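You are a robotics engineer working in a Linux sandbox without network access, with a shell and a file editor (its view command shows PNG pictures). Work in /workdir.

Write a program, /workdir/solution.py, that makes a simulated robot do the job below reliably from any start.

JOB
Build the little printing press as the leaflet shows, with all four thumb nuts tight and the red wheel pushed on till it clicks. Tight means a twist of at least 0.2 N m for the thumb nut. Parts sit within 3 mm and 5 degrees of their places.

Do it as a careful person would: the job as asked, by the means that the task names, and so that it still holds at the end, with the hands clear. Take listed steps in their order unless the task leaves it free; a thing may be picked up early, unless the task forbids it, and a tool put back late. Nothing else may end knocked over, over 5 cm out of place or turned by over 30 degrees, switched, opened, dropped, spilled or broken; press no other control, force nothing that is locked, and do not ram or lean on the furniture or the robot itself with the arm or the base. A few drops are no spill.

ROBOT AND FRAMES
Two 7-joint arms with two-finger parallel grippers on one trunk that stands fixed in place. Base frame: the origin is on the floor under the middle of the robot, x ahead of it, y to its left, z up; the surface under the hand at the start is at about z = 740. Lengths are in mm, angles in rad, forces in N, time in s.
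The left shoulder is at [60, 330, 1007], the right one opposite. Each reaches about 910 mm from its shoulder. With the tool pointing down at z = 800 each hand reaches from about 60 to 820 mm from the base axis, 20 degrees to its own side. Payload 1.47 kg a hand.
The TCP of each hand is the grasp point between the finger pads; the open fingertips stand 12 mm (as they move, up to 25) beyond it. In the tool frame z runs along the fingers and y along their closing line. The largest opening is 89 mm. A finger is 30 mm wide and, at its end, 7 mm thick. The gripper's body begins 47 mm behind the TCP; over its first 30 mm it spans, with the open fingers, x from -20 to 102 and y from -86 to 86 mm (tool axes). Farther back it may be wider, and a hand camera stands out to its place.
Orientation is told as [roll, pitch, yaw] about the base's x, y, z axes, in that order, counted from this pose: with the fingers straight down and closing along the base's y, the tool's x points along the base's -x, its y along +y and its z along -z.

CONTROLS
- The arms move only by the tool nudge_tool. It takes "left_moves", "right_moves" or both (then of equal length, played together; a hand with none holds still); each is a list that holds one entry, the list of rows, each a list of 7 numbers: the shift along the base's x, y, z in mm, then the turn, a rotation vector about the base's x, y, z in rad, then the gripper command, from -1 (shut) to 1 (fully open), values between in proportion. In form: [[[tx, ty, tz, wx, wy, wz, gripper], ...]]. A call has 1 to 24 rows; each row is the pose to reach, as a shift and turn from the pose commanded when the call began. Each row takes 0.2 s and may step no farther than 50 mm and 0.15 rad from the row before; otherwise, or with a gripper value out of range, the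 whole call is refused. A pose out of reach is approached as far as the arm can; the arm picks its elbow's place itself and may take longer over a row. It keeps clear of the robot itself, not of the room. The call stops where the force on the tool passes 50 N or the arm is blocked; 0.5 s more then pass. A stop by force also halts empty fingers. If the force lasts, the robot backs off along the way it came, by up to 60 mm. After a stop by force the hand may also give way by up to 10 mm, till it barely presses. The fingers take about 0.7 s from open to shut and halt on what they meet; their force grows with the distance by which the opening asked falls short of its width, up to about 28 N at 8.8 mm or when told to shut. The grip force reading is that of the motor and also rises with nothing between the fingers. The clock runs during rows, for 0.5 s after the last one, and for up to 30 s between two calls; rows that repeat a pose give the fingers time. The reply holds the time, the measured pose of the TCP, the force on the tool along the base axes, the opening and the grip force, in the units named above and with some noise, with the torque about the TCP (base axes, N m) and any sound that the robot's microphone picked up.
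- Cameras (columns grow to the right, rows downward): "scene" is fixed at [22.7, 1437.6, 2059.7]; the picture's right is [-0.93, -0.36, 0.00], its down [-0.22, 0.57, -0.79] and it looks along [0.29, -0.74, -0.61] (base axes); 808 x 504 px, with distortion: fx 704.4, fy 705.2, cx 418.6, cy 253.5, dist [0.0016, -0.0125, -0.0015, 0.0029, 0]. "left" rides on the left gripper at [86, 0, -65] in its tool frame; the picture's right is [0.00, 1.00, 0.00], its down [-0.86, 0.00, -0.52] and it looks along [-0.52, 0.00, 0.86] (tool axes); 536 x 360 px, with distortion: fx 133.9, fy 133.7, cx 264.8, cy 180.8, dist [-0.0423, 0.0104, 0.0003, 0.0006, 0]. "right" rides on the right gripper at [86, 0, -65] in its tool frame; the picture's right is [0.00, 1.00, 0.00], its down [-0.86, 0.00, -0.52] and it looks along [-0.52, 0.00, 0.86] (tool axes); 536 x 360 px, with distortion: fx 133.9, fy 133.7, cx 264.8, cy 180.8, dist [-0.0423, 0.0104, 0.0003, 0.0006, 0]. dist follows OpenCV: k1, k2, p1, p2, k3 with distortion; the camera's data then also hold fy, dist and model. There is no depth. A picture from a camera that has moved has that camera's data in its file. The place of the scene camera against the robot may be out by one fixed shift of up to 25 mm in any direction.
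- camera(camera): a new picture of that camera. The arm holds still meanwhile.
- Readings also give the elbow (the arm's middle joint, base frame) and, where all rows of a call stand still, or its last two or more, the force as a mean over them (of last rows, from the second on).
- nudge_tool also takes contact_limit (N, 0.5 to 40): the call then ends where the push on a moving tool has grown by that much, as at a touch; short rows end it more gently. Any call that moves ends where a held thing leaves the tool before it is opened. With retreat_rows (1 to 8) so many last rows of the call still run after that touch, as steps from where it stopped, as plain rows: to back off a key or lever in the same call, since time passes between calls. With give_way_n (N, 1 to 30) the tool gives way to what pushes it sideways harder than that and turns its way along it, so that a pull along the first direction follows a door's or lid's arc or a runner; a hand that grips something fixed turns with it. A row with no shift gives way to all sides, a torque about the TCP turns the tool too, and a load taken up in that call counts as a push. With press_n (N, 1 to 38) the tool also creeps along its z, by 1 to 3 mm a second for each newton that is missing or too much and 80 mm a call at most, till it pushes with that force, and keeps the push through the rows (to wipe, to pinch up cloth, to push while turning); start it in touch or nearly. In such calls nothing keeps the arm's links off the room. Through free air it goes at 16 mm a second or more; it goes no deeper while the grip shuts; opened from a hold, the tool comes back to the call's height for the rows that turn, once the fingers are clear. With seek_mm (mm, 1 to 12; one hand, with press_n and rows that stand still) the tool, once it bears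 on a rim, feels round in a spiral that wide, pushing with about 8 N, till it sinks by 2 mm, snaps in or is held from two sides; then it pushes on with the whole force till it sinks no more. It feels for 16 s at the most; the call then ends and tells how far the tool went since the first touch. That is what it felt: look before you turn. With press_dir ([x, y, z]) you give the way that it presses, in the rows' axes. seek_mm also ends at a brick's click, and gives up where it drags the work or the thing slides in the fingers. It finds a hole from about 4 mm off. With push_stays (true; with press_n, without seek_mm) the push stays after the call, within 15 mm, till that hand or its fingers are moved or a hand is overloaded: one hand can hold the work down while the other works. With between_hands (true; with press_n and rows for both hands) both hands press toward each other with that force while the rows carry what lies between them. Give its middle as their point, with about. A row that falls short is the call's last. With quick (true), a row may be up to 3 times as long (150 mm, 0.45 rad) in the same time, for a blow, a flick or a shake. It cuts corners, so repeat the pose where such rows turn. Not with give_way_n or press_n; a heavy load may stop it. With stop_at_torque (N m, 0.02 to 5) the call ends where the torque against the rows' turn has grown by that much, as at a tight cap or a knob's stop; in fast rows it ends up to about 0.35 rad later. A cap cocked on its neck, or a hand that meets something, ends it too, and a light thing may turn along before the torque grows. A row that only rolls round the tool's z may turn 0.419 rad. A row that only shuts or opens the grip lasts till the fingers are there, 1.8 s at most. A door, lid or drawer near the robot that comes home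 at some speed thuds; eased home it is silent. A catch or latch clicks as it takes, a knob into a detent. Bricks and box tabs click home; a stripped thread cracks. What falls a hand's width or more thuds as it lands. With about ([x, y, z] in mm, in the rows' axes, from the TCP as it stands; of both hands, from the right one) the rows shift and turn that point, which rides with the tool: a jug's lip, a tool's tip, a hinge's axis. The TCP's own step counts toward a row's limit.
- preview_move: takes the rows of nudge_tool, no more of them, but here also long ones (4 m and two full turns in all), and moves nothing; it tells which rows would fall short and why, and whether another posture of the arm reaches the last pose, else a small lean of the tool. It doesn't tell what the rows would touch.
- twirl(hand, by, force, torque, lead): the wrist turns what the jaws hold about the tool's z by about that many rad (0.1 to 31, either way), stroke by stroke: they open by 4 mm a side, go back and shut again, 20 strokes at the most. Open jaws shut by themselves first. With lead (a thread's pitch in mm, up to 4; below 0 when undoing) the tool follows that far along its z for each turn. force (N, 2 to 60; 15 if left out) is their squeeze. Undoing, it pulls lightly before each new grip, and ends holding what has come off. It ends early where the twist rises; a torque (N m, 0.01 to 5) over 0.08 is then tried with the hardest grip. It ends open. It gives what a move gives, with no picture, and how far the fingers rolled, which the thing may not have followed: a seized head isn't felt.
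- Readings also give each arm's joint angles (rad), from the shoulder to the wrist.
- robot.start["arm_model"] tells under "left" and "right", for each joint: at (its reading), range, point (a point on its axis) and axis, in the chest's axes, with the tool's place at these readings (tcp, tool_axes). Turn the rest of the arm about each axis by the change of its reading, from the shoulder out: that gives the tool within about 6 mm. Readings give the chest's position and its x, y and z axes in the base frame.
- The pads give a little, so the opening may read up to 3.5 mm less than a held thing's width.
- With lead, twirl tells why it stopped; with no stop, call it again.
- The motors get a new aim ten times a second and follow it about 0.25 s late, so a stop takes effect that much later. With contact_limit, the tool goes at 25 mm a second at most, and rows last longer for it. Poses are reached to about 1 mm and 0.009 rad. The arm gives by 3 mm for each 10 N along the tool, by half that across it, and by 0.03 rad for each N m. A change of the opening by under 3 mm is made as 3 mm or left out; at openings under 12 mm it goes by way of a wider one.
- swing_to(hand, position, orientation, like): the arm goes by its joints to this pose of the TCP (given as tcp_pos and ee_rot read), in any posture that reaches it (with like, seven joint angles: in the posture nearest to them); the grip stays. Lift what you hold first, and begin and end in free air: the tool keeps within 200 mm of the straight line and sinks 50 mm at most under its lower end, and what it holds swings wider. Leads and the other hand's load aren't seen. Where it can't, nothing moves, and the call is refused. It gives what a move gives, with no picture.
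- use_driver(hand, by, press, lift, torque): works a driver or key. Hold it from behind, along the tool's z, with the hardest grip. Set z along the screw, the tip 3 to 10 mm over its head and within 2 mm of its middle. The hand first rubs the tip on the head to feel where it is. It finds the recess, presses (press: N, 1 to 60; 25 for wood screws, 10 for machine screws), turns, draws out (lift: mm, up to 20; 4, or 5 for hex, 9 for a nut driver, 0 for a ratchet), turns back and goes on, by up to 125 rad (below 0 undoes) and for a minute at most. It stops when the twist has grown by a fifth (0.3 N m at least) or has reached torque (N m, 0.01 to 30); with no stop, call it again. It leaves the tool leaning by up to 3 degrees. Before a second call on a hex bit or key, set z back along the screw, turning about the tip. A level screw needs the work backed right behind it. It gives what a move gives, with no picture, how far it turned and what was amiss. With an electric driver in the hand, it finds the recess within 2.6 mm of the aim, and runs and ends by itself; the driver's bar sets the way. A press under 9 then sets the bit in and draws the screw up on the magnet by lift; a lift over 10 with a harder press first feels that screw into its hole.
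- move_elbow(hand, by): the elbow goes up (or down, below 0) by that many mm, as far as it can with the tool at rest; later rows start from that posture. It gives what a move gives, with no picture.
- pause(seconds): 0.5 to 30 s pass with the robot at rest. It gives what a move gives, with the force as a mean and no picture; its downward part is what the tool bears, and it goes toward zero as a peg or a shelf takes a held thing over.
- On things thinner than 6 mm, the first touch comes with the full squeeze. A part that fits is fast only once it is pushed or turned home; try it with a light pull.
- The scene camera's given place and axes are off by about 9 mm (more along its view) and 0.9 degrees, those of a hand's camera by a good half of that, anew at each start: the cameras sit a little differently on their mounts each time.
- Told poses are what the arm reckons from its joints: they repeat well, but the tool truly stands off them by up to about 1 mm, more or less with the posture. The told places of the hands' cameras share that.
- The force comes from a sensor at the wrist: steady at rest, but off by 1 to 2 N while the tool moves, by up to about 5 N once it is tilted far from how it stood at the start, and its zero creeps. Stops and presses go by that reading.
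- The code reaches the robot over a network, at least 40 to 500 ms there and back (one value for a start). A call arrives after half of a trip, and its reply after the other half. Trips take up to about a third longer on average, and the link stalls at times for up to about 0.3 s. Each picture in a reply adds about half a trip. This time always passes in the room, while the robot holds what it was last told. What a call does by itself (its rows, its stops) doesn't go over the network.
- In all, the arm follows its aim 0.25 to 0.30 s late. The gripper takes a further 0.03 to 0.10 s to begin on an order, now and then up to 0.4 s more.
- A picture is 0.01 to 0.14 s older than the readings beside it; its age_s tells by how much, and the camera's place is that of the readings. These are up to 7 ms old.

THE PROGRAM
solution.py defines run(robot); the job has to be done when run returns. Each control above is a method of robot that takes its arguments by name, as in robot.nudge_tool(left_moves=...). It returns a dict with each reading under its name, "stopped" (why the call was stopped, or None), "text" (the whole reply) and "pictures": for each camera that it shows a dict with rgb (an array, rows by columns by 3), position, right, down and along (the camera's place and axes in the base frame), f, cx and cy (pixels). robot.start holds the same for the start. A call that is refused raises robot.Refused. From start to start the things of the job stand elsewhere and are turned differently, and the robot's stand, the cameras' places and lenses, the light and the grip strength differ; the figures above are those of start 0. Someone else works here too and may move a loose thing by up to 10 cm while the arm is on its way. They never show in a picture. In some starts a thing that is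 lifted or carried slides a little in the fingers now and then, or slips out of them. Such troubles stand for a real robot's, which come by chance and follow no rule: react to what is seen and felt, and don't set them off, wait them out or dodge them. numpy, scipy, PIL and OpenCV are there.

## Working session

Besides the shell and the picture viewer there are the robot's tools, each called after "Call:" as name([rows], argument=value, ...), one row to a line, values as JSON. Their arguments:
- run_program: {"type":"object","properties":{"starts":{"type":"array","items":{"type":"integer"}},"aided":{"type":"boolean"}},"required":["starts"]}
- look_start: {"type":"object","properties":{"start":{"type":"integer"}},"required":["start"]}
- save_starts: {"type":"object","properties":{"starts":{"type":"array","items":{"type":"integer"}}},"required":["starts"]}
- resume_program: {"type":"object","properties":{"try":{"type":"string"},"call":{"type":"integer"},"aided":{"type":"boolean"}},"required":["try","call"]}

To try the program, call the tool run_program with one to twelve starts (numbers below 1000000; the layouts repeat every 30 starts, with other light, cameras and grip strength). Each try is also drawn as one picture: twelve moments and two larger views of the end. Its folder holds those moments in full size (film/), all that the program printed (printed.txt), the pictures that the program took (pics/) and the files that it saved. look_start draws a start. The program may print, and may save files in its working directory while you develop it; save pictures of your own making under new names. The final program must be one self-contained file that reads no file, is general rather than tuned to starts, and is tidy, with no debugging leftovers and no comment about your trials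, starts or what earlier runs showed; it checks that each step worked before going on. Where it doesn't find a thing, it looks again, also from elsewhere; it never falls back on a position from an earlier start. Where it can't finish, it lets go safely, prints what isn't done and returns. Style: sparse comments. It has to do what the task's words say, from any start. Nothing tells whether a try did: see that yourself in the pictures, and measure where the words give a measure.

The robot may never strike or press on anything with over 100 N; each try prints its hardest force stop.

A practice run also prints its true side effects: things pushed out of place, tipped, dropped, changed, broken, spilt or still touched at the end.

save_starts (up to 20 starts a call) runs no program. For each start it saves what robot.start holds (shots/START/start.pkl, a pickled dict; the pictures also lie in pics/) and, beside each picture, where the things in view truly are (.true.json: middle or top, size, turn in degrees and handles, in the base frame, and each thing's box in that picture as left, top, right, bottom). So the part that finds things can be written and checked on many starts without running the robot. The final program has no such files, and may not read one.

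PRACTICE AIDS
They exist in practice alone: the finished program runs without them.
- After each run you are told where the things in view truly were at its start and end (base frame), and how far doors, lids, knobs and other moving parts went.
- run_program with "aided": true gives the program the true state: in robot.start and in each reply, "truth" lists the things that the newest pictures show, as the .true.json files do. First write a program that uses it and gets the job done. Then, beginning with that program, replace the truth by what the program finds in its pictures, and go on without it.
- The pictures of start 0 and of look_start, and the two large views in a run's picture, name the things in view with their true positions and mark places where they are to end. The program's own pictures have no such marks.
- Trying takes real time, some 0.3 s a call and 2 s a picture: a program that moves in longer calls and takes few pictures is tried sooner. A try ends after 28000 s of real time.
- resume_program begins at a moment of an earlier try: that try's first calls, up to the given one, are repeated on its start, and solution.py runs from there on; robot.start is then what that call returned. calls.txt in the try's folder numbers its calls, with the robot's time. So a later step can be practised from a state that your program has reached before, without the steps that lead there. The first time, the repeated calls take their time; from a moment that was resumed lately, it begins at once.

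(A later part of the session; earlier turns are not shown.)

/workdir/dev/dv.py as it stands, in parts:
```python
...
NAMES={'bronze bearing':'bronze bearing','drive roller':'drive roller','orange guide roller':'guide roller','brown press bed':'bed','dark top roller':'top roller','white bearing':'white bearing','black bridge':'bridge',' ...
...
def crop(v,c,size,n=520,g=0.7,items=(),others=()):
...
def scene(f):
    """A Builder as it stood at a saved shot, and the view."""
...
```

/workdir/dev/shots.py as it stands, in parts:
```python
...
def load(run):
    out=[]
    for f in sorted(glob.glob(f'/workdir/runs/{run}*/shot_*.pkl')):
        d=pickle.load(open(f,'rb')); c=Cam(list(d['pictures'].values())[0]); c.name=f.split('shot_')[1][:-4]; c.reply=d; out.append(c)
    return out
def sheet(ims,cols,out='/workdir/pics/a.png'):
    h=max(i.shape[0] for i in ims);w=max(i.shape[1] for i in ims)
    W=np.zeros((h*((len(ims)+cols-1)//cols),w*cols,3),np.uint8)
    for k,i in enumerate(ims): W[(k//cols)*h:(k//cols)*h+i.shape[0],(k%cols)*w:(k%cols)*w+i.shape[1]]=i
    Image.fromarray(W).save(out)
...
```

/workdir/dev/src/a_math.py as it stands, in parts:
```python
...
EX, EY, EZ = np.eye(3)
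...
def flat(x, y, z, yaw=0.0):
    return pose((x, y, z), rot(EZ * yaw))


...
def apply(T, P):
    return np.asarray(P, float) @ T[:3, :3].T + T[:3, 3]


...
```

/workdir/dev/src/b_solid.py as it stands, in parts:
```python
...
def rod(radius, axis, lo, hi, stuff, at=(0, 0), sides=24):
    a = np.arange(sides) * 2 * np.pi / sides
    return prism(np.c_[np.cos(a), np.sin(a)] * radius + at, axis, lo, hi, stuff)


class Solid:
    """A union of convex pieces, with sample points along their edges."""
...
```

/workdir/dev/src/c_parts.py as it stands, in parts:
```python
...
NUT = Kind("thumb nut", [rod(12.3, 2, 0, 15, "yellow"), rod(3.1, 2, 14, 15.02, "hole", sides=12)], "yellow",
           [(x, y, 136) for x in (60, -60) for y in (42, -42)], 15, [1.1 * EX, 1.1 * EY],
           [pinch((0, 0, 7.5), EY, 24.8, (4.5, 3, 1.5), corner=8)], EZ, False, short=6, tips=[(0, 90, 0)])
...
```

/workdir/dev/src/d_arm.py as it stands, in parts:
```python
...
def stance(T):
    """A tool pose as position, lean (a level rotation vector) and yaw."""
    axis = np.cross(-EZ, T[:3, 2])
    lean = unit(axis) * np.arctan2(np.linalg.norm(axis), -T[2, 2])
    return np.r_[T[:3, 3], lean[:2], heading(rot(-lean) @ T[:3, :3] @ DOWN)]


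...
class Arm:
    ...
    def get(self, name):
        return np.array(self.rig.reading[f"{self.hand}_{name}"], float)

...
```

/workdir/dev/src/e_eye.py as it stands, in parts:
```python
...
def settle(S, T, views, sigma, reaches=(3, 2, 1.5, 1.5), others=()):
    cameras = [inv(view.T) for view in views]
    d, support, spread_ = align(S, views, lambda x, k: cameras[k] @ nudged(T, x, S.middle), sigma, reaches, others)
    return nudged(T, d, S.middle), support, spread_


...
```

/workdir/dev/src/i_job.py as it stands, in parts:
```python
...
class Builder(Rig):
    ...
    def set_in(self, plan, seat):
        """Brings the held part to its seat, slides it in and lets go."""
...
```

```bash
cd /workdir/dev; cat build.py xlog.py summ.py dv.py truthworld.py; ls . ../runs
```

```text
import sys,glob
parts=[f for f in sorted(glob.glob('/workdir/dev/src/*.py'))]
extra=sys.argv[1:]
txt=''.join(open(f).read() for f in parts)+''.join('\n\n'+open('/workdir/dev/'+f).read() for f in extra)
open('/workdir/solution.py','w').write(txt)
compile(txt,'solution.py','exec'); print(len(txt.splitlines()),'lines')
import pickle, time, traceback
np.set_printoptions(suppress=True,linewidth=200,precision=2)
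NAMES={'bronze bearing':'bronze bearing','drive roller':'drive roller','orange guide roller':'guide roller','brown press bed':'bed','dark top roller':'top roller','white bearing':'white bearing','black bridge':'bridge','thumb nut':'thumb nut','red hand wheel':'wheel'}
LOGF=open('log.txt','a'); X=dict(calls=0,rig=None,depth=0,tag='')
def log(*a):
    r=X['rig']; print(f"{X['calls']:4d} {r.reading['time_s'] if r else 0:6.0f} "+'  '*X['depth']+' '.join(str(x) for x in a),file=LOGF,flush=True)
def dd(A,B): return np.r_[A[:3,3]-B[:3,3],np.degrees(rotvec(A[:3,:3]@B[:3,:3].T))].round(1)
def true_err(thing,T=None):
    c=[t for t in X['rig'].reading.get('truth',[]) if NAMES.get(t['name'])==thing.kind.name]
    if not c: return ''
    T=thing.T if T is None else T
    P=apply(T,thing.solid.corners); m=(P.min(0)+P.max(0))/2 if thing.kind is not DRIVE else apply(T,thing.solid.middle)
    t=min(c,key=lambda t:np.linalg.norm(t['centre']-m)); return f"truth-est {(t['centre']-m).round(1)}"
def show(a):
    if isinstance(a,Thing): return f"{a.kind.name}@{a.middle.round()}"
    if isinstance(a,Kind): return a.name
    if isinstance(a,Arm): return a.hand
    if isinstance(a,Plan):
        lean=lambda T:np.degrees(stance(T)[3:]).round()
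        return f"<{a.arm.hand} {show(a.thing)} w{a.width} gap{a.gap:.0f} d{a.drop:.0f} {lean(a.thing.T@a.turn@a.hold)}->{lean(a.goal@a.hold)}>"
    if isinstance(a,(int,float,str)): return str(round(a,2) if isinstance(a,float) else a)
    return ''
def wrapm(cls,name,after=None,quiet=False):
    f=getattr(cls,name)
    def g(self,*a,**k):
        if not quiet: log(name,*filter(None,map(show,a))); X['depth']+=1
        old=X['tag']; X['tag']=name if not quiet else old
        try:
            r=f(self,*a,**k)
            if after: after(self,r,*a)
            return r
        except (Trouble,Stuck) as e:
            if not getattr(e,'told',0): log('!!',type(e).__name__,e); e.told=1
            raise
        finally:
            X['tag']=old
            if not quiet: X['depth']-=1
    setattr(cls,name,g)
_call=Rig.call
def call(self,name,**k):
    X['rig']=self; X['calls']+=1
    r=_call(self,name,**k)
    st=r.get('stopped')
    if st and not('contact_limit' in k or 'stop_at_torque' in k) or 'out of reach' in r['text'] or r.get('heard'):
        log('..',name,'stop=',st,'heard=',r.get('heard'),'REACH' if 'out of reach' in r['text'] else '',[(a.hand,a.T[:3,3].round(),a.force.round()) for a in self.arms if a is self.busy])
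    if name=='swing_to': log('swing',k['hand'])
    return r
Rig.call=call
_look=Rig.look
def look(self,arm):
    v=_look(self,arm); d=dict(self.reading); d.update(mount=arm.mount,F=self.F,things=[(t.kind.name,t.T,t.seat) for t in self.things],load=(arm.load.kind.name,arm.load.hold,arm.load.width) if arm.load else None)
    d['index']=self.loose(arm.load.kind).index(arm.load) if arm.load and arm.load.seat is None else 0
    d['pictures']={arm.hand:d['pictures'][arm.hand]}
    pickle.dump(d,open(f"shot_{X['calls']:04d}_{arm.hand}_{X['tag']}.pkl",'wb')); return v
Rig.look=look
def save_state(self):
    pickle.dump(dict(F=self.F,mounts=[a.mount for a in self.arms],asked=[a.asked for a in self.arms],busy=self.busy and self.busy.hand,things=[(t.kind.name,t.T,t.seat) for t in self.things],rests=[([k.name for k in KINDS if k.rest is S][0],T) for S,T in self.rests],open=[(k.name,s) for k,s in self.open],model=self.robot.start['arm_model'] if 'arm_model' in self.robot.start else None),open(f"state_{X['calls']:04d}.pkl",'wb'))
_persist=Builder.persist
def persist(self,step,*a):
    if self.F is not None and not any(arm.load for arm in self.arms): save_state(self)
    return _persist(self,step,*a)
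Builder.persist=persist
wrapm(Rig,'survey',lambda s,r:log('F',s.F[:3,3],round(np.degrees(heading(s.F)),2),len(s.things),'things',[k.name for k in KINDS if len(s.loose(k))<len(k.seats)]))
wrapm(Rig,'search'); wrapm(Rig,'forget')
wrapm(Builder,'mount'); wrapm(Builder,'shift'); wrapm(Builder,'set_down'); wrapm(Builder,'set_in'); wrapm(Builder,'centre_bed',lambda s,r:log('bed',dd(s.seated(BED,0).T,s.seat_pose(BED,0)),true_err(s.seated(BED,0))))
wrapm(Builder,'take',lambda s,r,p,*a:log('held gap',p.arm.gap,true_err(p.thing)))
wrapm(Builder,'push_home',lambda s,r,t:log('pushed'))
wrapm(Builder,'tighten',lambda s,r,t:log('tight'))
wrapm(Builder,'plan_stroke',lambda s,r,t:log('stroke',r[0].hand,len(r[1]),np.degrees(stance(r[1][0])[3:]).round()),True)
wrapm(Builder,'plan_push',lambda s,r,t,p:log('push',r[0].hand,np.degrees(stance(r[1])[3:]).round()),True)
wrapm(Builder,'gauge',lambda s,r,t,*a:log('gauge',r[0].round(1),round(r[1],2),np.round(r[2],1),true_err(t)),True)
wrapm(Builder,'recover',None,True)
_sl=Builder.sight_load
def sight_load(self,arm,view):
    h=arm.load.hold; r=_sl(self,arm,view); log('load',round(r,2),dd(arm.load.hold,h),true_err(arm.load)); return r
Builder.sight_load=sight_load
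wrapm(Builder,'sight_frame',lambda s,r,v:log('frame',dd(r,s.F)[:3]),True)
_ex=examine
def examine(kind,T,views,others,doubt=1.0):
    r=_ex(kind,T,views,others,doubt)
    if X['tag']=='take' and doubt<1: log('examine',round(r[1],2),dd(r[0],T))
    return r
_creep=Arm.creep
def creep(self,goal,limit=4):
    f=self.force; r=_creep(self,goal,limit); log('creep',dd(self.T,goal)[:3],(self.force-f).round(1),'STOP' if self.rig.reading['stopped'] else ''); return r
Arm.creep=creep
_run=run
def run(robot):
    t0=time.process_time()
    try: _run(robot)
    except Exception: log(traceback.format_exc()); raise
    log('end; cpu',round(time.process_time()-t0))
import sys,glob,re
import numpy as np
def nums(t): return [float(x) for x in re.findall(r'-?\d+\.?\d*',t)]
for pat in sys.argv[1:]:
  for run in sorted(glob.glob(f'/workdir/runs/{pat}*')):
    L=open(run+'/log.txt').read().splitlines(); print('==',run.split('/')[-1],L[-1][:60]); ctx=''; stops=0; t0=0; tt=[]
    for l in L:
        if not re.match(r'\s*\d+\s+\d+ ',l): print('   ',l[:150]); continue
        n,t,rest=l.split(None,2); w=rest.split()[0]; say=None
        if w in('mount','push_home','tighten','centre_bed','end;'):
            if stops>3: print(f'  {n} {ctx}: {stops} stops')
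            stops=0; ctx=rest.split('@')[0]
        if w=='tighten': t0=int(n)
        if w=='tight': tt.append(int(n)-t0)
        if w=='creep' and 'STOP' in rest: stops+=1
        if w in('!!','..','search','forget','shift','rake','bed','F','sweep') and not(w=='..' and 'snap' in rest): say=rest
        if w=='..' and 'snap' in rest: say='snap'
        if w=='examine' and (nums(rest)[0]<0.12 or max(map(abs,nums(rest)[1:4]))>3): say=rest
        if w=='load':
            v=nums(rest)
            if v[0]<0.35 or max(map(abs,v[1:4]))>2.2 or max(map(abs,v[4:7]))>2.5 or len(v)>7 and max(map(abs,v[7:10]))>1.8: say=rest
        if w=='gauge':
            v=nums(rest)
            if v[5]>60 and (max(map(abs,v[:3]))>3 and 'white' not in ctx or v[3]<0.3 or v[4]<0.7) or len(v)>6 and max(map(abs,v[6:9]))>2.4 and 'white' not in ctx: say=rest
        if say: print(f'  {n} {ctx}: {say[:150]}')
    print('  tighten calls',tt)
import sys,glob,pickle,time,json
for f in sorted(glob.glob('/workdir/dev/src/*.py')): exec(compile(open(f).read(),f,'exec'))
from shots import sheet,gam
np.set_printoptions(suppress=True,linewidth=200,precision=2)
class FakeRig: pass
def dataset(run):
    rig=FakeRig(); arms={}; views=[]; truth={}
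    for f in sorted(glob.glob(f'/workdir/runs/{run}/shot_*.pkl')):
        d=pickle.load(open(f,'rb')); rig.reading=d; h=list(d['pictures'])[0]
        if h not in arms: arms[h]=Arm(rig,h)
        v=View(d['pictures'][h],arms[h]); v.name=f.split('shot_')[1][:-4]; views.append(v)
        for t in d.get('truth',[]): truth[(t['name'],tuple(t['centre']))]=t
    return arms,views,list(truth.values())
def overlay(v,items,size=500,pad=8,others=()):
    E=[v.edges(S,inv(v.T)@T,others) for S,T in items]; uv=np.vstack([e[1] for e in E]); o=np.concatenate([e[4] for e in E])
    if not len(uv): return np.zeros((10,10,3),np.uint8)
    x0,y0=np.maximum(uv.min(0)-pad,0).astype(int); x1,y1=(uv.max(0)+pad).astype(int)
    sub=(v.rgb[y0:y1,x0:x1]*255).astype(np.uint8); z=size/max(sub.shape[:2])
    im=gam(cv2.resize(sub,None,fx=z,fy=z,interpolation=cv2.INTER_CUBIC))
    for p,a in zip(uv,o): cv2.circle(im,tuple(np.round(((p-[x0,y0]+.5)*z-.5)*16).astype(int).tolist()),14,(255,0,0) if a else (0,255,255),-1,cv2.LINE_AA,4)
    return im[::-1,::-1].copy()
NAMES={'bronze bearing':'bronze bearing','drive roller':'drive roller','orange guide roller':'guide roller','brown press bed':'bed','dark top roller':'top roller','white bearing':'white bearing','black bridge':'bridge','thumb nut':'thumb nut','red hand wheel':'wheel'}
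KIND={k.name:k for k in KINDS}; SOL={k.name:k.solid for k in KINDS}; LEAFLET=BACKDROP
def true_pose(t):
    k=NAMES[t['name']]; S=SOL[k]; R=rot(EZ*np.radians(t['yaw']+90))
    return k,pose(np.array(t['centre'])-R@S.middle,R)
def crop(v,c,size,n=520,g=0.7,items=(),others=()):
    eye=v.T[:3,3]; d=unit(np.array(c,float)-eye); ex=-v.T[:3,0]; ex=unit(ex-d*(ex@d)); ey=np.cross(d,ex)
    a=np.linspace(-size/2,size/2,n); P=np.array(c)+a[None,:,None]*ex+a[:,None,None]*ey
    uv=v.project(apply(inv(v.T),P)).astype(np.float32)
    im=gam((np.clip(cv2.remap(v.rgb,uv[...,0],uv[...,1],cv2.INTER_CUBIC),0,1)*255).astype(np.uint8),g)
    for S,T in items:
        e=v.edges(S,inv(v.T)@T,others); r=apply(T,e[0])-eye; r=r/(r@d)[:,None]*np.linalg.norm(np.array(c)-eye)
        for p,o in zip(np.c_[r@ex,r@ey]/size*(n-1)+(n-1)/2,e[4]): cv2.circle(im,tuple(np.round(p*16).astype(int).tolist()),14,(255,0,0) if o else (0,255,255),-1,cv2.LINE_AA,4)
    return im
def shot(f):
    f=glob.glob(f if f.startswith('/') else f'/workdir/runs/{f}*')[0]
    d=pickle.load(open(f,'rb')); rig=FakeRig(); rig.reading=d; h=list(d['pictures'])[0]; a=Arm(rig,h); a.mount=d['mount']
    v=View(d['pictures'][h],a); v.d=d; v.name=f.split('shot_')[1][:-4]; return v
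def scene(f):
    """A Builder as it stood at a saved shot, and the view."""
    f=glob.glob(f'/workdir/runs/{f}*')[0]; d=pickle.load(open(f,'rb'))
    bot=FakeRig(); bot.start=d; bot.Refused=KeyError; B=Builder(bot); B.F=d['F']; h=list(d['pictures'])[0]
    for n,T,seat in d['things']: t=Thing(KIND[n],T); t.seat=seat; B.things.append(t)
    a=B.arms[HANDS.index(h)]; a.mount=d['mount']
    if d.get('load'):
        n,hold,w=d['load']; c=B.loose(KIND[n]); a.load=t=c[d.get('index',0)]; t.hold,t.width=hold,w
    v=View(d['pictures'][h],a); v.d=d; return B,a,v
from dv import *
FC=pickle.load(open('/workdir/dev/frames_coarse.pkl','rb'))
HIDDEN={0:('thumb nut',[747,-139,747.5],8),1:('thumb nut',[773,-213,747.5],0),18:('thumb nut',[769,67,747.5],0),28:('bronze bearing',[752,-268,750],125),4:('white bearing',[808,-47,753],-114),5:('thumb nut',[802,-207,747.5],0),7:('bronze bearing',[792,-178,750],50),9:('white bearing',[791,-86,753],97)}
def truth_things(s):
    seen={}
    for c in ('scene','left','right'):
        d=json.load(open(f'/workdir/shots/{s}/pics/000_{c}.true.json'))
        for t in (d if isinstance(d,list) else d['things']): seen[(t['name'],tuple(t['centre']))]=t
    if s in HIDDEN: n,c,y=HIDDEN[s]; seen[0]=dict(name=n,centre=c,yaw=y)
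    return list(seen.values())
def world(s):
    rig=FakeRig(); rig.reading=pickle.load(open(f'/workdir/shots/{s}/start.pkl','rb'))
    arms=[Arm(rig,h) for h in HANDS]
    F=flat(round(FC[s][0]/50)*50,round(FC[s][1]/50)*50,740)
    things=[]
    for t in truth_things(s):
        if t['name'] not in NAMES: continue
        k,T=true_pose(t)
        if k in('drive roller','wheel') and T[0,0]<0: T=T@pose(R=rot(EZ*np.pi)); T[:3,3]=np.array(t['centre'])-T[:3,:3]@SOL[k].middle
        things.append(Thing(KIND[k],T))
    return rig,arms,F,things
.:
b1.py
b2.py
base.py
build.py
bundle.py
cal.pkl
cal2_0.pkl
cal2_1.pkl
col.pkl
dv.py
e1.py
feat.pkl
find0.pkl
find1.pkl
fitdev.py
frame0.pkl
frames_coarse.pkl
geo.py
lab0.pkl
lab1.pkl
m_frame.py
m_frames.py
m_grip.py
m_parts.py
m_wheel.py
mont.py
o0.txt
o1.txt
shots.py
src
src_old1
src_old2
state_239.pkl
sub.py
summ.py
t1.py
t2.py
t3.py
t4.py
t5.py
t_cal.py
t_cal2.py
t_clear.py
t_col.py
t_dbg.py
t_feas.py
t_feas2.py
t_feat.py
t_find.py
t_find2.py
t_fr.py
t_hid.py
t_ik.py
t_lab.py
t_lay.py
t_leaf.py
t_model.py
t_plan.py
t_plot.py
t_rest.py
t_v.py
t_why.py
t_z.py
train.py
truthworld.py
u1.py
u2.py
u3.py
v1.py
v2.py
v3.py
x1.py
x2.py
x3.py
x4.py
x5.py
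x6.py
x_prec.py
x_survey.py
x_survey2.py
xlib.py
xlog.py

../runs:
003_start3
004_start0
005_start0
006_start0
007_start18
008_start20
009_start0
009_start1
010_start0
011_start12
011_start17
011_start18
011_start2
011_start22
011_start28
011_start4
011_start5
011_start7
011_start9
012_start0
013_start0
014_start0
015_start0
016_start0
017_start0
018_start0
019_start12
019_start2
019_start22
019_start9
```

View /workdir/start0/pics/000_scene.png

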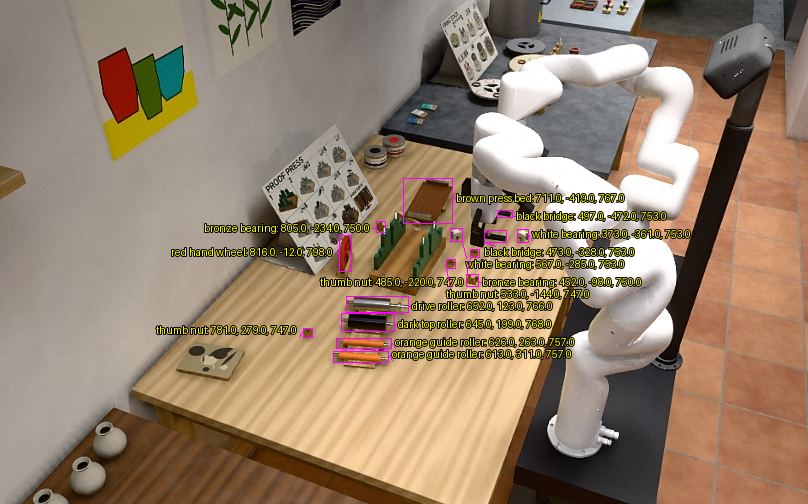

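```bash
cd /workdir; ls runs/018_start0 | head -20; ls runs/018_start0 | wc -l; ls runs/018_start0/film; ls pics | head -30; cat dev/t_lab.py dev/t_feat.py dev/train.py dev/shots.py; df -h /workdir | tail -1; free -g
```

```text
calls.txt
film
film.png
log.txt
pics
printed.txt
shot_0004_left_survey.pkl
shot_0006_left_survey.pkl
shot_0008_left_survey.pkl
shot_0010_left_survey.pkl
shot_0012_left_survey.pkl
shot_0014_left_survey.pkl
shot_0019_right_survey.pkl
shot_0021_right_survey.pkl
shot_0023_right_survey.pkl
shot_0025_right_survey.pkl
shot_0027_right_survey.pkl
shot_0029_right_take.pkl
shot_0036_right_set_in.pkl
shot_0080_right_set_in.pkl
101
00_0s.png
01_38s.png
02_100s.png
03_142s.png
04_200s.png
05_288s.png
06_454s.png
07_634s.png
08_796s.png
09_940s.png
10_1164s.png
11_1338s.png
a.png
b.png
m_bed.png
m_bridge.png
m_bronze.png
m_drive.png
m_guide.png
m_top.png
from dv import *
def labels(v,scene):
    H=278
    uv=np.stack(np.meshgrid(np.arange(536),np.arange(H)),-1).reshape(-1,2); rays=v.rays(uv); eye=v.T[:3,3]
    best=(TABLE-eye[2])/np.minimum(rays[:,2],-1e-3); P=eye+rays*best[:,None]
    lab=np.where((P[:,0]>300)&(P[:,0]<880)&(np.abs(P[:,1]+100)<600),'table','').astype('U16')
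    for S,T in scene+[v.fingers]:
        near=np.nonzero(np.linalg.norm(np.cross(rays,apply(T,S.middle)-eye),axis=1)<S.radius)[0]
        for ch in np.array_split(near,max(1,len(near)//8000)):
            if not len(ch): continue
            t,p,_=S.cast(apply(inv(T),eye),rays[ch]@T[:3,:3]); m=t<best[ch]; best[ch[m]]=t[m]
            lab[ch[m]]=S.stuff[p[m]]
    names,L=np.unique(lab,return_inverse=True)
    return [str(n) for n in names],L.reshape(H,536).astype(np.uint8)
if __name__=='__main__':
    CAL=pickle.load(open('cal.pkl','rb')); out={}
    runs=[k for k in CAL if isinstance(k,str)][int(sys.argv[1])::2]
    for run in runs:
        arms,views,truth=dataset(run)
        for h in arms: arms[h].mount=CAL[run,h][1]
        F=CAL[run,'left'][0]
        scene=[(FRAME,F),(LEAFLET,F)]+[(SOL[k],T) for k,T,_,_ in CAL[run]]
        for v in views:
            if 'start' not in v.name: out[run,v.name]=labels(v,scene)
    pickle.dump(out,open(f'lab{sys.argv[1]}.pkl','wb'))
from dv import *
GRID=np.stack(np.meshgrid(np.arange(320,880,12.),np.arange(-700,520,12.),[TABLE]),-1).reshape(-1,3)
def tones(v):
    q=np.log(cv2.GaussianBlur(v.rgb[:int(v.size[1])+1],(0,0),0.6)+0.02)
    c=np.dstack([q[...,0]-q[...,1],q[...,2]-q[...,1],q[...,1]])
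    Q=apply(inv(v.T),GRID); uv=v.project(Q); ok=v.inside(uv)&(Q[:,2]>0.35*np.linalg.norm(Q,axis=1))
    table=np.median(v.sample(c,uv[ok][None])[0],0).astype(np.float32)
    like=np.exp(-np.sum(((c-table)/np.float32([0.07,0.2,1.0]))**2,2))
    small=cv2.resize(np.dstack([(c-table)*like[...,None],like]),None,fx=0.25,fy=0.25,interpolation=cv2.INTER_AREA)
    near=cv2.resize(cv2.GaussianBlur(small,(0,0),2.5)+0.05*cv2.GaussianBlur(small,(0,0),10),c.shape[1::-1])
    around=table+near[...,:3]/(near[...,3:]+1e-3)
    return np.dstack([c-around,around[...,2]+0.7,(around-table)[...,1]])
def sets():
    CAL=pickle.load(open('cal.pkl','rb'))
    for run in [k for k in CAL if isinstance(k,str)]:
        arms,views,truth=dataset(run)
        for h in arms: arms[h].mount=CAL[run,h][1]
        yield run,arms,views,CAL[run,'left'][0],CAL[run]
if __name__=='__main__':
    LAB={**pickle.load(open('lab0.pkl','rb')),**pickle.load(open('lab1.pkl','rb'))}; X=[];Y=[];G=[];W=[]
    for g,(run,arms,views,F,ref) in enumerate(sets()):
        for v in views:
            if (run,v.name) not in LAB: continue
            names,L=LAB[run,v.name]; f=tones(v)[:278]; H=min(len(f),278); L=L[:H]; f=f[:H]
            k=cv2.getStructuringElement(cv2.MORPH_CROSS,(3,3)); core=cv2.erode(L,k)==cv2.dilate(L,k)
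            for j,n in enumerate(names):
                if n in('','paper','hole'): continue
                m=(L==j)&core
                px=f[m]; px=px[np.random.permutation(len(px))[:1200 if n=='table' else 100]]
                if n=='table':
                    nearby=cv2.dilate((L!=j).astype(np.uint8)*(L!=names.index('')),np.ones((9,9)))>0
                    p2=f[m&nearby]; px=np.vstack([px[:600],p2[np.random.permutation(len(p2))[:600]]])
                X.append(px); Y+=[n]*len(px); G+=[g]*len(px)
    X=np.vstack(X); Y=np.array(Y); G=np.array(G); pickle.dump((X,Y,G),open('feat.pkl','wb'))
    for n in np.unique(Y): print(f'{n:8s}',(Y==n).sum(),*[np.percentile(X[Y==n,k],[5,50,95]) for k in range(5)])
import numpy as np,pickle,sys,re
from scipy.optimize import minimize
X,Y,G=pickle.load(open(sys.argv[1],'rb')); X=X.astype(float)
names=['table','wood','green','red','orange','brown','yellow','bronze','white','steel','black','rubber']
k=np.isin(Y,names); X,Y,G=X[k],Y[k],G[k]; y=np.array([names.index(n) for n in Y])
D,H,K=4,int(sys.argv[2]),len(names)
rng=np.random.default_rng(0); idx=np.concatenate([rng.choice(np.nonzero(y==c)[0],25000 if c==0 else 5000) for c in range(K)])
sc=np.array([5,2,1.5,2]); A=X[idx,:D]+rng.normal(size=(len(idx),D))*[0.008,0.02,0.03,0.1]; A=A*sc; t=y[idx]; w=1/np.bincount(t)[t]/K; O=np.eye(K)[t]
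un=lambda p:(p[:D*H].reshape(D,H),p[D*H:D*H+H],p[D*H+H:-K].reshape(H,K),p[-K:])
def f(p):
    W,b,V,c=un(p); h=np.tanh(A@W+b); L=h@V+c; L-=L.max(1,keepdims=True); P=np.exp(L); s=P.sum(1,keepdims=True); g=(P/s-O)*w[:,None]; gh=g@V.T*(1-h*h)
    return -(w*(L[np.arange(len(t)),t]-np.log(s[:,0]))).sum()+3e-5*p@p,np.r_[(A.T@gh).ravel(),gh.sum(0),(h.T@g).ravel(),g.sum(0)]+6e-5*p
r=minimize(f,rng.normal(size=D*H+H+H*K+K)*0.4,jac=True,method='L-BFGS-B',options=dict(maxiter=700)); print(r.fun)
W,b,V,c=un(r.x); W=W*sc[:,None]
row=lambda a:'['+', '.join(f'{x:.2f}' for x in a)+']'
txt='''

# ---------------------------------------------------------------- colours

# A one-layer network: a pixel's colour against the table's (TONES), to the stuff that it shows (STUFFS).
TONES = np.float32([
'''+''.join('    '+row(a)+',\n' for a in np.vstack([W,b]))+'''])
STUFFS = {
'''+''.join(f'    "{n}": '+row(np.r_[V[:,j],c[j]])+',\n' for j,n in enumerate(names))+'}\n'
open('src/e0_colours.py','w').write(txt); print(txt)
import glob,pickle,sys
from geo import *
def load(run):
    out=[]
    for f in sorted(glob.glob(f'/workdir/runs/{run}*/shot_*.pkl')):
        d=pickle.load(open(f,'rb')); c=Cam(list(d['pictures'].values())[0]); c.name=f.split('shot_')[1][:-4]; c.reply=d; out.append(c)
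    return out
def sheet(ims,cols,out='/workdir/pics/a.png'):
    h=max(i.shape[0] for i in ims);w=max(i.shape[1] for i in ims)
    W=np.zeros((h*((len(ims)+cols-1)//cols),w*cols,3),np.uint8)
    for k,i in enumerate(ims): W[(k//cols)*h:(k//cols)*h+i.shape[0],(k%cols)*w:(k%cols)*w+i.shape[1]]=i
    Image.fromarray(W).save(out)
def virt(c,target,size,n=400,gamma=1):
    t=np.array(target,float); d=t-c.p; d/=np.linalg.norm(d)
    ex=-c.R[0]-d*(-c.R[0]@d); ex/=np.linalg.norm(ex); ey=np.cross(d,ex)
    im=ortho(c,t,ex,ey,size,size,size/n)
    return (255*(im/255.)**gamma).astype(np.uint8)
def grid(im,w,h,res,step=10,x0=0,y0=0,flipy=True):
    im=im.copy()
    for v in np.arange(-300,301,step):
        px=int(round((v-x0+w/2)/res-.5))
        if 0<=px<im.shape[1]:
            im[:,px]=im[:,px]*0.6+np.array([255,255,255])*0.4; cv2.putText(im,str(v),(px+2,12),0,0.35,(255,0,0),1)
    for v in np.arange(-300,1001,step):
        py=int(round(((y0-v if flipy else v-y0)+h/2)/res-.5))
        if 0<=py<im.shape[0]:
            im[py]=im[py]*0.6+np.array([255,255,255])*0.4; cv2.putText(im,str(v),(2,py-2),0,0.35,(255,0,0),1)
    return im
def gam(im,g=0.7): return (255*(im/255.)**g).astype(np.uint8)
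/dev/vda        252G  2.3G   79G   3% /
               total        used        free      shared  buff/cache   available
Mem:               3           0           3           0           0           3
Swap:              0           0           0
```

```bash
cd /workdir/dev; export OMP_NUM_THREADS=1 OPENBLAS_NUM_THREADS=1; cat > t_a.py <<'E'
from dv import *
ims=[]
for run in ('018_start0','019_start9','019_start12','019_start22'):
    n=0
    for f in sorted(glob.glob(f'/workdir/runs/{run}/shot_*set_in.pkl')):
        B,a,v=scene(f.split('runs/')[1])
        if a.load and a.load.kind is NUT and n<2:
            n+=1
            T=a.T@a.load.hold
            ims.append(crop(v,apply(T,(0,0,7)),60,300,0.6))
            print(f.split('runs/')[1],np.degrees(stance(a.T)[3:]).round(),[t for t in v.d['truth'] if t['name']=='thumb nut' and t['centre'][2]>850][:1])
sheet(ims,4)
E
python t_a.py
```

```text
018_start0/shot_0315_right_set_in.pkl [   1.   -5. -168.] [{'name': 'thumb nut', 'centre': [709.0, -58.0, 904.0], 'size': [25.0, 25.0, 15.0], 'yaw': -147.0, 'tilt': 0, 'foot_top_z': [896.0, 911.0]}]
018_start0/shot_0370_right_set_in.pkl [ -9.  -3. -72.] [{'name': 'thumb nut', 'centre': [710.0, -58.0, 883.0], 'size': [25.0, 25.0, 15.0], 'yaw': -158.0, 'tilt': 0, 'foot_top_z': [876.0, 891.0]}]
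019_start9/shot_0253_left_set_in.pkl [ -1.  -5. 162.] [{'name': 'thumb nut', 'centre': [710.0, 43.0, 905.0], 'size': [25.0, 25.0, 15.0], 'yaw': -60.0, 'tilt': 1, 'foot_top_z': [897.0, 912.0]}]
019_start9/shot_0356_right_set_in.pkl [   2.   -5. -162.] [{'name': 'thumb nut', 'centre': [710.0, -41.0, 905.0], 'size': [25.0, 25.0, 15.0], 'yaw': -6.0, 'tilt': 1, 'foot_top_z': [897.0, 913.0]}]
019_start12/shot_0241_right_set_in.pkl [   4.  -14. -162.] [{'name': 'thumb nut', 'centre': [760.0, -58.0, 905.0], 'size': [25.0, 25.0, 15.0], 'yaw': -72.0, 'tilt': 0, 'foot_top_z': [897.0, 912.0]}]
019_start12/shot_0283_right_set_in.pkl [   7.  -21. -162.] [{'name': 'thumb nut', 'centre': [762.0, -57.0, 910.0], 'size': [25.0, 25.0, 15.0], 'yaw': -72.0, 'tilt': 0, 'foot_top_z': [903.0, 918.0]}]
019_start22/shot_0250_left_set_in.pkl [ -2.  -5. 162.] [{'name': 'thumb nut', 'centre': [709.0, 42.0, 904.0], 'size': [25.0, 25.0, 15.0], 'yaw': -178.0, 'tilt': 1, 'foot_top_z': [897.0, 912.0]}]
019_start22/shot_0319_right_set_in.pkl [-0. -5. -6.] [{'name': 'thumb nut', 'centre': [710.0, 42.0, 883.0], 'size': [25.0, 25.0, 15.0], 'yaw': 167.0, 'tilt': 0, 'foot_top_z': [876.0, 891.0]}]
```

View /workdir/pics/a.png

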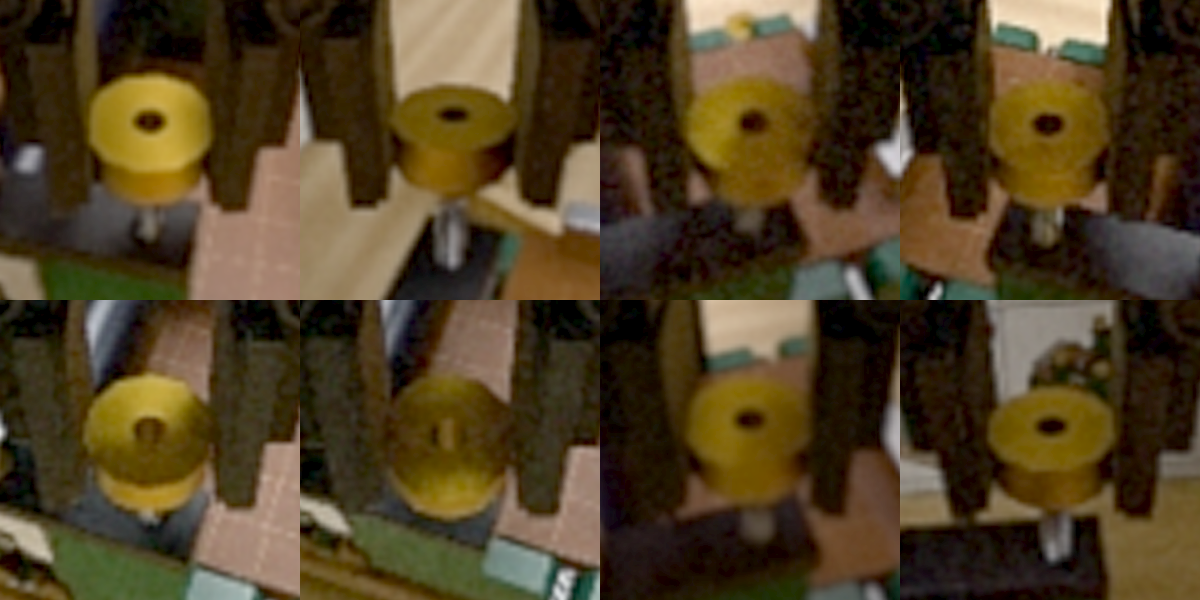

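```bash
cd /workdir/dev; export OMP_NUM_THREADS=1 OPENBLAS_NUM_THREADS=1; cat > t_a.py <<'E'
from dv import *
ims=[]
S=Solid([rod(12.3, 2, 5, 15, "yellow"), rod(7.5,2,0,6,"yellow"), rod(3.1, 2, 14, 15.02, "hole", sides=12)])
for run in ('018_start0','019_start9','019_start12','019_start22'):
    n=0
    for f in sorted(glob.glob(f'/workdir/runs/{run}/shot_*set_in.pkl')):
        B,a,v=scene(f.split('runs/')[1])
        if a.load and a.load.kind is NUT and n<2:
            n+=1
            T0=a.T@a.load.hold
            t=min([t for t in v.d['truth'] if t['name']=='thumb nut'],key=lambda t:np.linalg.norm(t['centre']-T0[:3,3]))
            T=flat(*(np.array(t['centre'])-EZ*7.5))
            T2,sup,sp=settle(S,T,[v],[2,2,1,0.01,0.01,0.01])
            print(t['centre'],(T2-T)[:3,3],round(sup,2),sp[:3],'| planned',(T0-T)[:3,3])
            ims.append(crop(v,apply(T,(0,0,7)),50,300,0.6,[(S,T2)]))
sheet(ims,4)
E
python t_a.py
```

```text
[709.0, -58.0, 904.0] [ 0.12  0.2  -0.24] 0.64 [0.66 0.25 0.69] | planned [ 0.48  0.33 -0.21]
[710.0, -142.0, 905.0] [-0.42 -0.39 -0.03] 0.58 [0.4  0.98 0.63] | planned [ 0.05  0.25 -0.11]
[710.0, 43.0, 905.0] [ 0.74 -0.02 -0.14] 0.36 [0.67 0.29 0.75] | planned [ 0.5  -0.38 -0.93]
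[710.0, -41.0, 905.0] [ 1.04 -0.54 -0.31] 0.41 [0.71 0.33 0.77] | planned [ 0.51 -0.18 -0.3 ]
[760.0, -58.0, 905.0] [-0.62  0.35  0.25] 0.73 [0.37 0.22 0.65] | planned [-0.66  0.2   0.19]
[762.0, -57.0, 910.0] [-0.24  0.05  0.2 ] 0.41 [0.31 0.28 0.81] | planned [-2.66 -0.51 -5.36]
[709.0, 42.0, 904.0] [-0.39 -0.33  0.13] 0.35 [0.76 0.28 0.78] | planned [ 0.39 -0.75  0.16]
[708.0, -42.0, 905.0] [-0.28 -0.15 -0.33] 0.56 [0.87 0.26 0.7 ] | planned [ 2.13  0.08 -0.3 ]
```

View /workdir/pics/a.png

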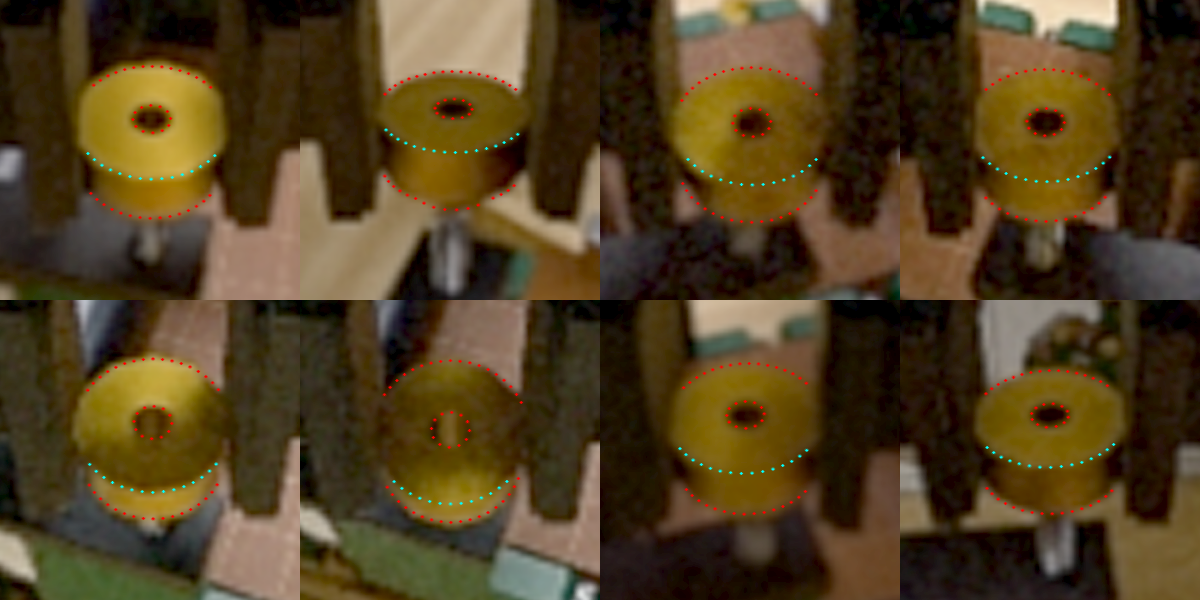

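```bash
cd /workdir; grep -n -B2 -A1 "slipped" runs/019_start2/log.txt runs/019_start22/log.txt | cut -d/ -f3- | cut -c1-170 | head -50; cat runs/019_start2/printed.txt | head; sed -n 1,3p runs/019_start2/calls.txt | cut -c1-250
```

```text
log.txt-49-  88    204     creep [-0.5 -0.6  0.1] [ 0.1 -0.2  0. ] 
log.txt-50-  90    207     .. nudge_tool stop= stopped in row 4 (left hand): the held thing left the tool; the commanded pose is now the measured one heard= None  [('left
log.txt:51:  90    207     !! Trouble the guide roller slipped
log.txt-52-  90    207 forget guide roller@[698. 158. 785.]
--
log.txt-58-  96    217   set_in <left guide roller@[702. 208. 757.] w18 gap42 d0 [  0.   5. 175.]->[-12.  -5.   0.]> 0
log.txt-59-  97    219     .. nudge_tool stop= stopped in row 5 (left hand): the held thing left the tool; the commanded pose is now the measured one heard= thud  [('left
log.txt:60:  97    219     !! Trouble the guide roller slipped
log.txt-61-  97    219 forget guide roller@[701. 205. 871.]
--
log.txt-93- 141    313   set_in <right guide roller@[ 301. -169.  749.] w18 gap42 d0 [-2. 10. 10.]->[ -0. -10. 180.]> 1
log.txt-94- 142    315     .. nudge_tool stop= stopped in row 5 (right hand): the held thing left the tool; the commanded pose is now the measured one heard= None  [('rig
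log.txt:95: 142    315     !! Trouble the guide roller slipped
log.txt-96- 142    315 forget guide roller@[ 300. -169.  893.]
--
log.txt-153- 227    486   set_in <right white bearing@[ 513. -468.  753.] w18.7 gap43 d19 [  0.   0. -82.]->[ -0.   0. -90.]> 0
log.txt-154- 228    488     .. nudge_tool stop= stopped in row 7 (right hand): the held thing left the tool; the commanded pose is now the measured one heard= thud  [('ri
log.txt:155: 228    488     !! Trouble the white bearing slipped
log.txt-156- 228    488 forget white bearing@[ 514. -466.  917.]
--
log.txt-205- 321    671     held gap 19.9 truth-est [ 0.1 -1.5 28. ]
log.txt-206- 321    671   set_in <right bridge@[ 503. -560.  753.] w20 gap44 d0 [ -0.  -0. 137.]->[ -0.   0. -90.]> 0
log.txt:207: 323    681     !! Trouble the bridge slipped
log.txt-208- 323    681 set_down right
--
log.txt-282- 619   1581     creep [-0.3  0.   0.3] [-0.1 -0.3  0.2] 
log.txt-283- 621   1584     .. nudge_tool stop= stopped in row 4 (right hand): the held thing left the tool; the commanded pose is now the measured one heard= None  [('ri
log.txt:284: 621   1584     !! Trouble the thumb nut slipped
log.txt-285- 621   1584 forget thumb nut@[448. 110. 776.]
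--
log.txt-189- 305    770     creep [-0.1 -0.1  0. ] [ 0.  -0.2 -0.4] 
log.txt-190- 307    772     .. nudge_tool stop= stopped in row 4 (right hand): the held thing left the tool; the commanded pose is now the measured one heard= None  [('ri
log.txt:191: 307    772     !! Trouble the thumb nut slipped
log.txt-192- 307    772 forget thumb nut@[531.  70. 776.]
Not finished: the wheel can't be pushed home.
Not done: wheel 1
1 2.8 s swing_to
2 5.4 s swing_to
3 9.3 s nudge_tool
```

```bash
cd /workdir/dev; export OMP_NUM_THREADS=1 OPENBLAS_NUM_THREADS=1; cat > t_a.py <<'E'
from dv import *
for run in ('018_start0','019_start2','019_start9','019_start12','019_start22'):
    last=None
    for f in sorted(glob.glob(f'/workdir/runs/{run}/shot_*set_*.pkl')):
        d=pickle.load(open(f,'rb'))
        if not d['load']: continue
        B,a,v=scene(f.split('runs/')[1]); t=a.load
        T0=a.T@t.hold; P=apply(T0,t.solid.corners); m=apply(T0,t.solid.middle)
        c=[x for x in d['truth'] if NAMES.get(x['name'])==t.kind.name]
        if not c: print(run,f[-25:],'no truth'); continue
        x=min(c,key=lambda x:np.linalg.norm(x['centre']-m)); e=x['centre']-m
        if np.abs(e).max()>1.7 or x['tilt']>1: print(run,f[-26:-4],t.kind.name,e.round(1),'tool',(e@a.T[:3,:3]).round(1),'tilt',x['tilt'],'lean',np.degrees(stance(a.T)[3:]).round())
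E
python t_a.py
```

```text
018_start0 shot_0036_right_set_in bronze bearing [0.2 0.  0.9] tool [ 0.1  0.2 -0.9] tilt 3 lean [  5.  -0. -90.]
018_start0 shot_0080_right_set_in bronze bearing [0.8 1.4 0.5] tool [ 1.4  0.8 -0.5] tilt 2 lean [  0.  -0. -90.]
018_start0 /shot_0147_left_set_in drive roller [-0.6 -0.5  0.1] tool [ 0.6 -0.5 -0.1] tilt 90 lean [-12.  -5.   0.]
018_start0 /shot_0164_left_set_in guide roller [-1.1 -0.3  0.1] tool [ 1.1 -0.3 -0.1] tilt 89 lean [ 0. -0.  0.]
018_start0 /shot_0180_left_set_in guide roller [ 0.9 -0.3  0. ] tool [0.9 0.3 0.2] tilt 90 lean [ -24.   -5. -179.]
018_start0 shot_0197_right_set_in bed [ 2.8 -0.5 -0.3] tool [2.8 0.5 0.3] tilt 0 lean [   0.   -0. -180.]
018_start0 /shot_0219_left_set_in top roller [ 0.1  0.2 -0.2] tool [ 0.1 -0.3  0.1] tilt 90 lean [ -12.   -5. -180.]
019_start2 shot_0076_right_set_in drive roller [ 0.8  0.2 -1. ] tool [ 0.7 -0.2  1.1] tilt 93 lean [  0.  -5. 180.]
019_start2 /shot_0112_left_set_in guide roller [ 0.3 -0.1 -0. ] tool [-0.3 -0.1  0.1] tilt 90 lean [-12.  -5.   0.]
019_start2 hot_0128_left_set_down guide roller [-0.7  0.2  0.4] tool [ 0.7  0.2 -0.4] tilt 89 lean [ 0. -0.  0.]
019_start2 shot_0182_right_set_in guide roller [ 0.2 -0.5  1.1] tool [ 0.3  0.5 -1. ] tilt 90 lean [  -0.   -5. -180.]
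019_start2 shot_0215_right_set_in top roller [ 1.5  0.6 -0.1] tool [ 1.5 -0.6  0.4] tilt 90 lean [   0.  -10. -180.]
019_start2 ot_0325_right_set_down bridge [ 1.1 -1.  -4.4] tool [-1.   1.1  4.4] tilt 1 lean [  0.   0. -90.]
019_start2 shot_0743_right_set_in wheel [ 2.2  0.5 -0.6] tool [-1.8  0.5  1.5] tilt 90 lean [  0. -25.  -0.]
019_start9 shot_0068_right_set_in bronze bearing [ 0.2 11.4 -0.3] tool [11.4  0.3  0.4] tilt 0 lean [  0.  -0. -89.]
019_start9 /shot_0093_left_set_in drive roller [0.1 0.  0.6] tool [ 0.1 -0.  -0.6] tilt 90 lean [ -0.  -0. 180.]
019_start9 /shot_0108_left_set_in guide roller [-0.1  0.3  0. ] tool [-0.1 -0.3 -0. ] tilt 90 lean [ -0.  -0. 180.]
019_start9 /shot_0123_left_set_in guide roller [-0.3  0.2  0.5] tool [-0.3 -0.1 -0.5] tilt 90 lean [-12.  -0. 180.]
019_start9 shot_0140_right_set_in bed [2.9 0.1 1.4] tool [ 3.  -0.1 -1.1] tilt 1 lean [  0.  -5. 180.]
019_start9 /shot_0159_left_set_in top roller [-0.2  0.1  0.4] tool [ 0.2  0.1 -0.4] tilt 90 lean [ 0.  0. -0.]
019_start12 /shot_0082_left_set_in drive roller [-0.2 -0.5 -0.2] tool [ 0.2 -0.4  0.3] tilt 90 lean [-18. -10.   2.]
019_start12 /shot_0097_left_set_in guide roller [-0.5 -0.6  0.5] tool [ 0.4 -0.6 -0.5] tilt 90 lean [-6. -5.  1.]
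019_start12 /shot_0114_left_set_in guide roller [-0.3 -0.7  0.3] tool [ 0.3 -0.8  0.2] tilt 90 lean [-36.  -6.   2.]
019_start12 /shot_0149_left_set_in top roller [0.5 0.3 0.3] tool [ 0.6 -0.2 -0.2] tilt 91 lean [ -12.  -16. -178.]
019_start12 shot_0283_right_set_in thumb nut [2.7 0.5 5.4] tool [ 4.5  0.4 -3.9] tilt 0 lean [   7.  -21. -162.]
019_start12 shot_0496_right_set_in thumb nut [ 4.9 -0.4  7.5] tool [ 7.1  0.4 -5.5] tilt 6 lean [   0.  -19. -180.]
019_start12 shot_0538_right_set_in thumb nut [ 4.6 -0.3  7.6] tool [ 6.9  0.3 -5.7] tilt 3 lean [  -0.  -19. -180.]
019_start12 ot_0580_right_set_down thumb nut [ 3.5 -0.2  5.8] tool [ 5.4  0.2 -4.1] tilt 4 lean [   0.  -22. -180.]
019_start12 shot_0636_right_set_in thumb nut [ 4.5 -0.5  7.5] tool [ 6.4  0.5 -5.9] tilt 4 lean [  -0.  -16. -180.]
019_start12 shot_0678_right_set_in thumb nut [ 6.  -0.6  7.7] tool [ 7.9  0.6 -5.7] tilt 2 lean [  -0.  -16. -180.]
019_start12 ot_0720_right_set_down thumb nut [4.1 0.2 6.5] tool [ 6.2 -0.2 -4.6] tilt 6 lean [ -0. -22. 180.]
019_start12 shot_0776_right_set_in thumb nut [ 4.6 -0.6  6.3] tool [ 6.3  0.6 -4.6] tilt 2 lean [ -0. -17. 180.]
019_start12 shot_0818_right_set_in thumb nut [ 3.6 -0.6  5.4] tool [ 5.4  0.5 -3.6] tilt 2 lean [ -0. -23. 180.]
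019_start12 /shot_1061_left_set_in wheel [ 0.7 -0.   0.1] tool [0.7 0.  0.3] tilt 90 lean [  0. -25. 180.]
019_start22 /shot_0067_left_set_in drive roller [0.4 0.3 0.4] tool [ 0.4 -0.3 -0.4] tilt 90 lean [  0.   0. 180.]
019_start22 /shot_0082_left_set_in guide roller [-0.9 -0.5 -0.4] tool [-0.9  0.5  0.4] tilt 90 lean [  -0.    0. -180.]
019_start22 /shot_0097_left_set_in guide roller [ 0.3 -0.2  0.4] tool [ 0.3  0.3 -0.4] tilt 90 lean [ -12.    0. -180.]
019_start22 /shot_0134_left_set_in top roller [-0.5  0.5  1. ] tool [ 0.5  0.5 -1. ] tilt 90 lean [ 0. -0.  0.]
019_start22 shot_0319_right_set_in thumb nut [-2.1 -0.1  0.3] tool [ 2.1 -0.3 -0.5] tilt 1 lean [-0. -5. -6.]
019_start22 /shot_0388_left_set_in thumb nut [ 0.3 -5.1 -1.9] tool [-0.9  0.3  5.4] tilt 90 lean [-60.   0. -90.]
019_start22 /shot_0432_left_set_in thumb nut [ 0.1 -4.4  0.5] tool [-2.6  0.1  3.6] tilt 89 lean [-60.  -0. -90.]
```

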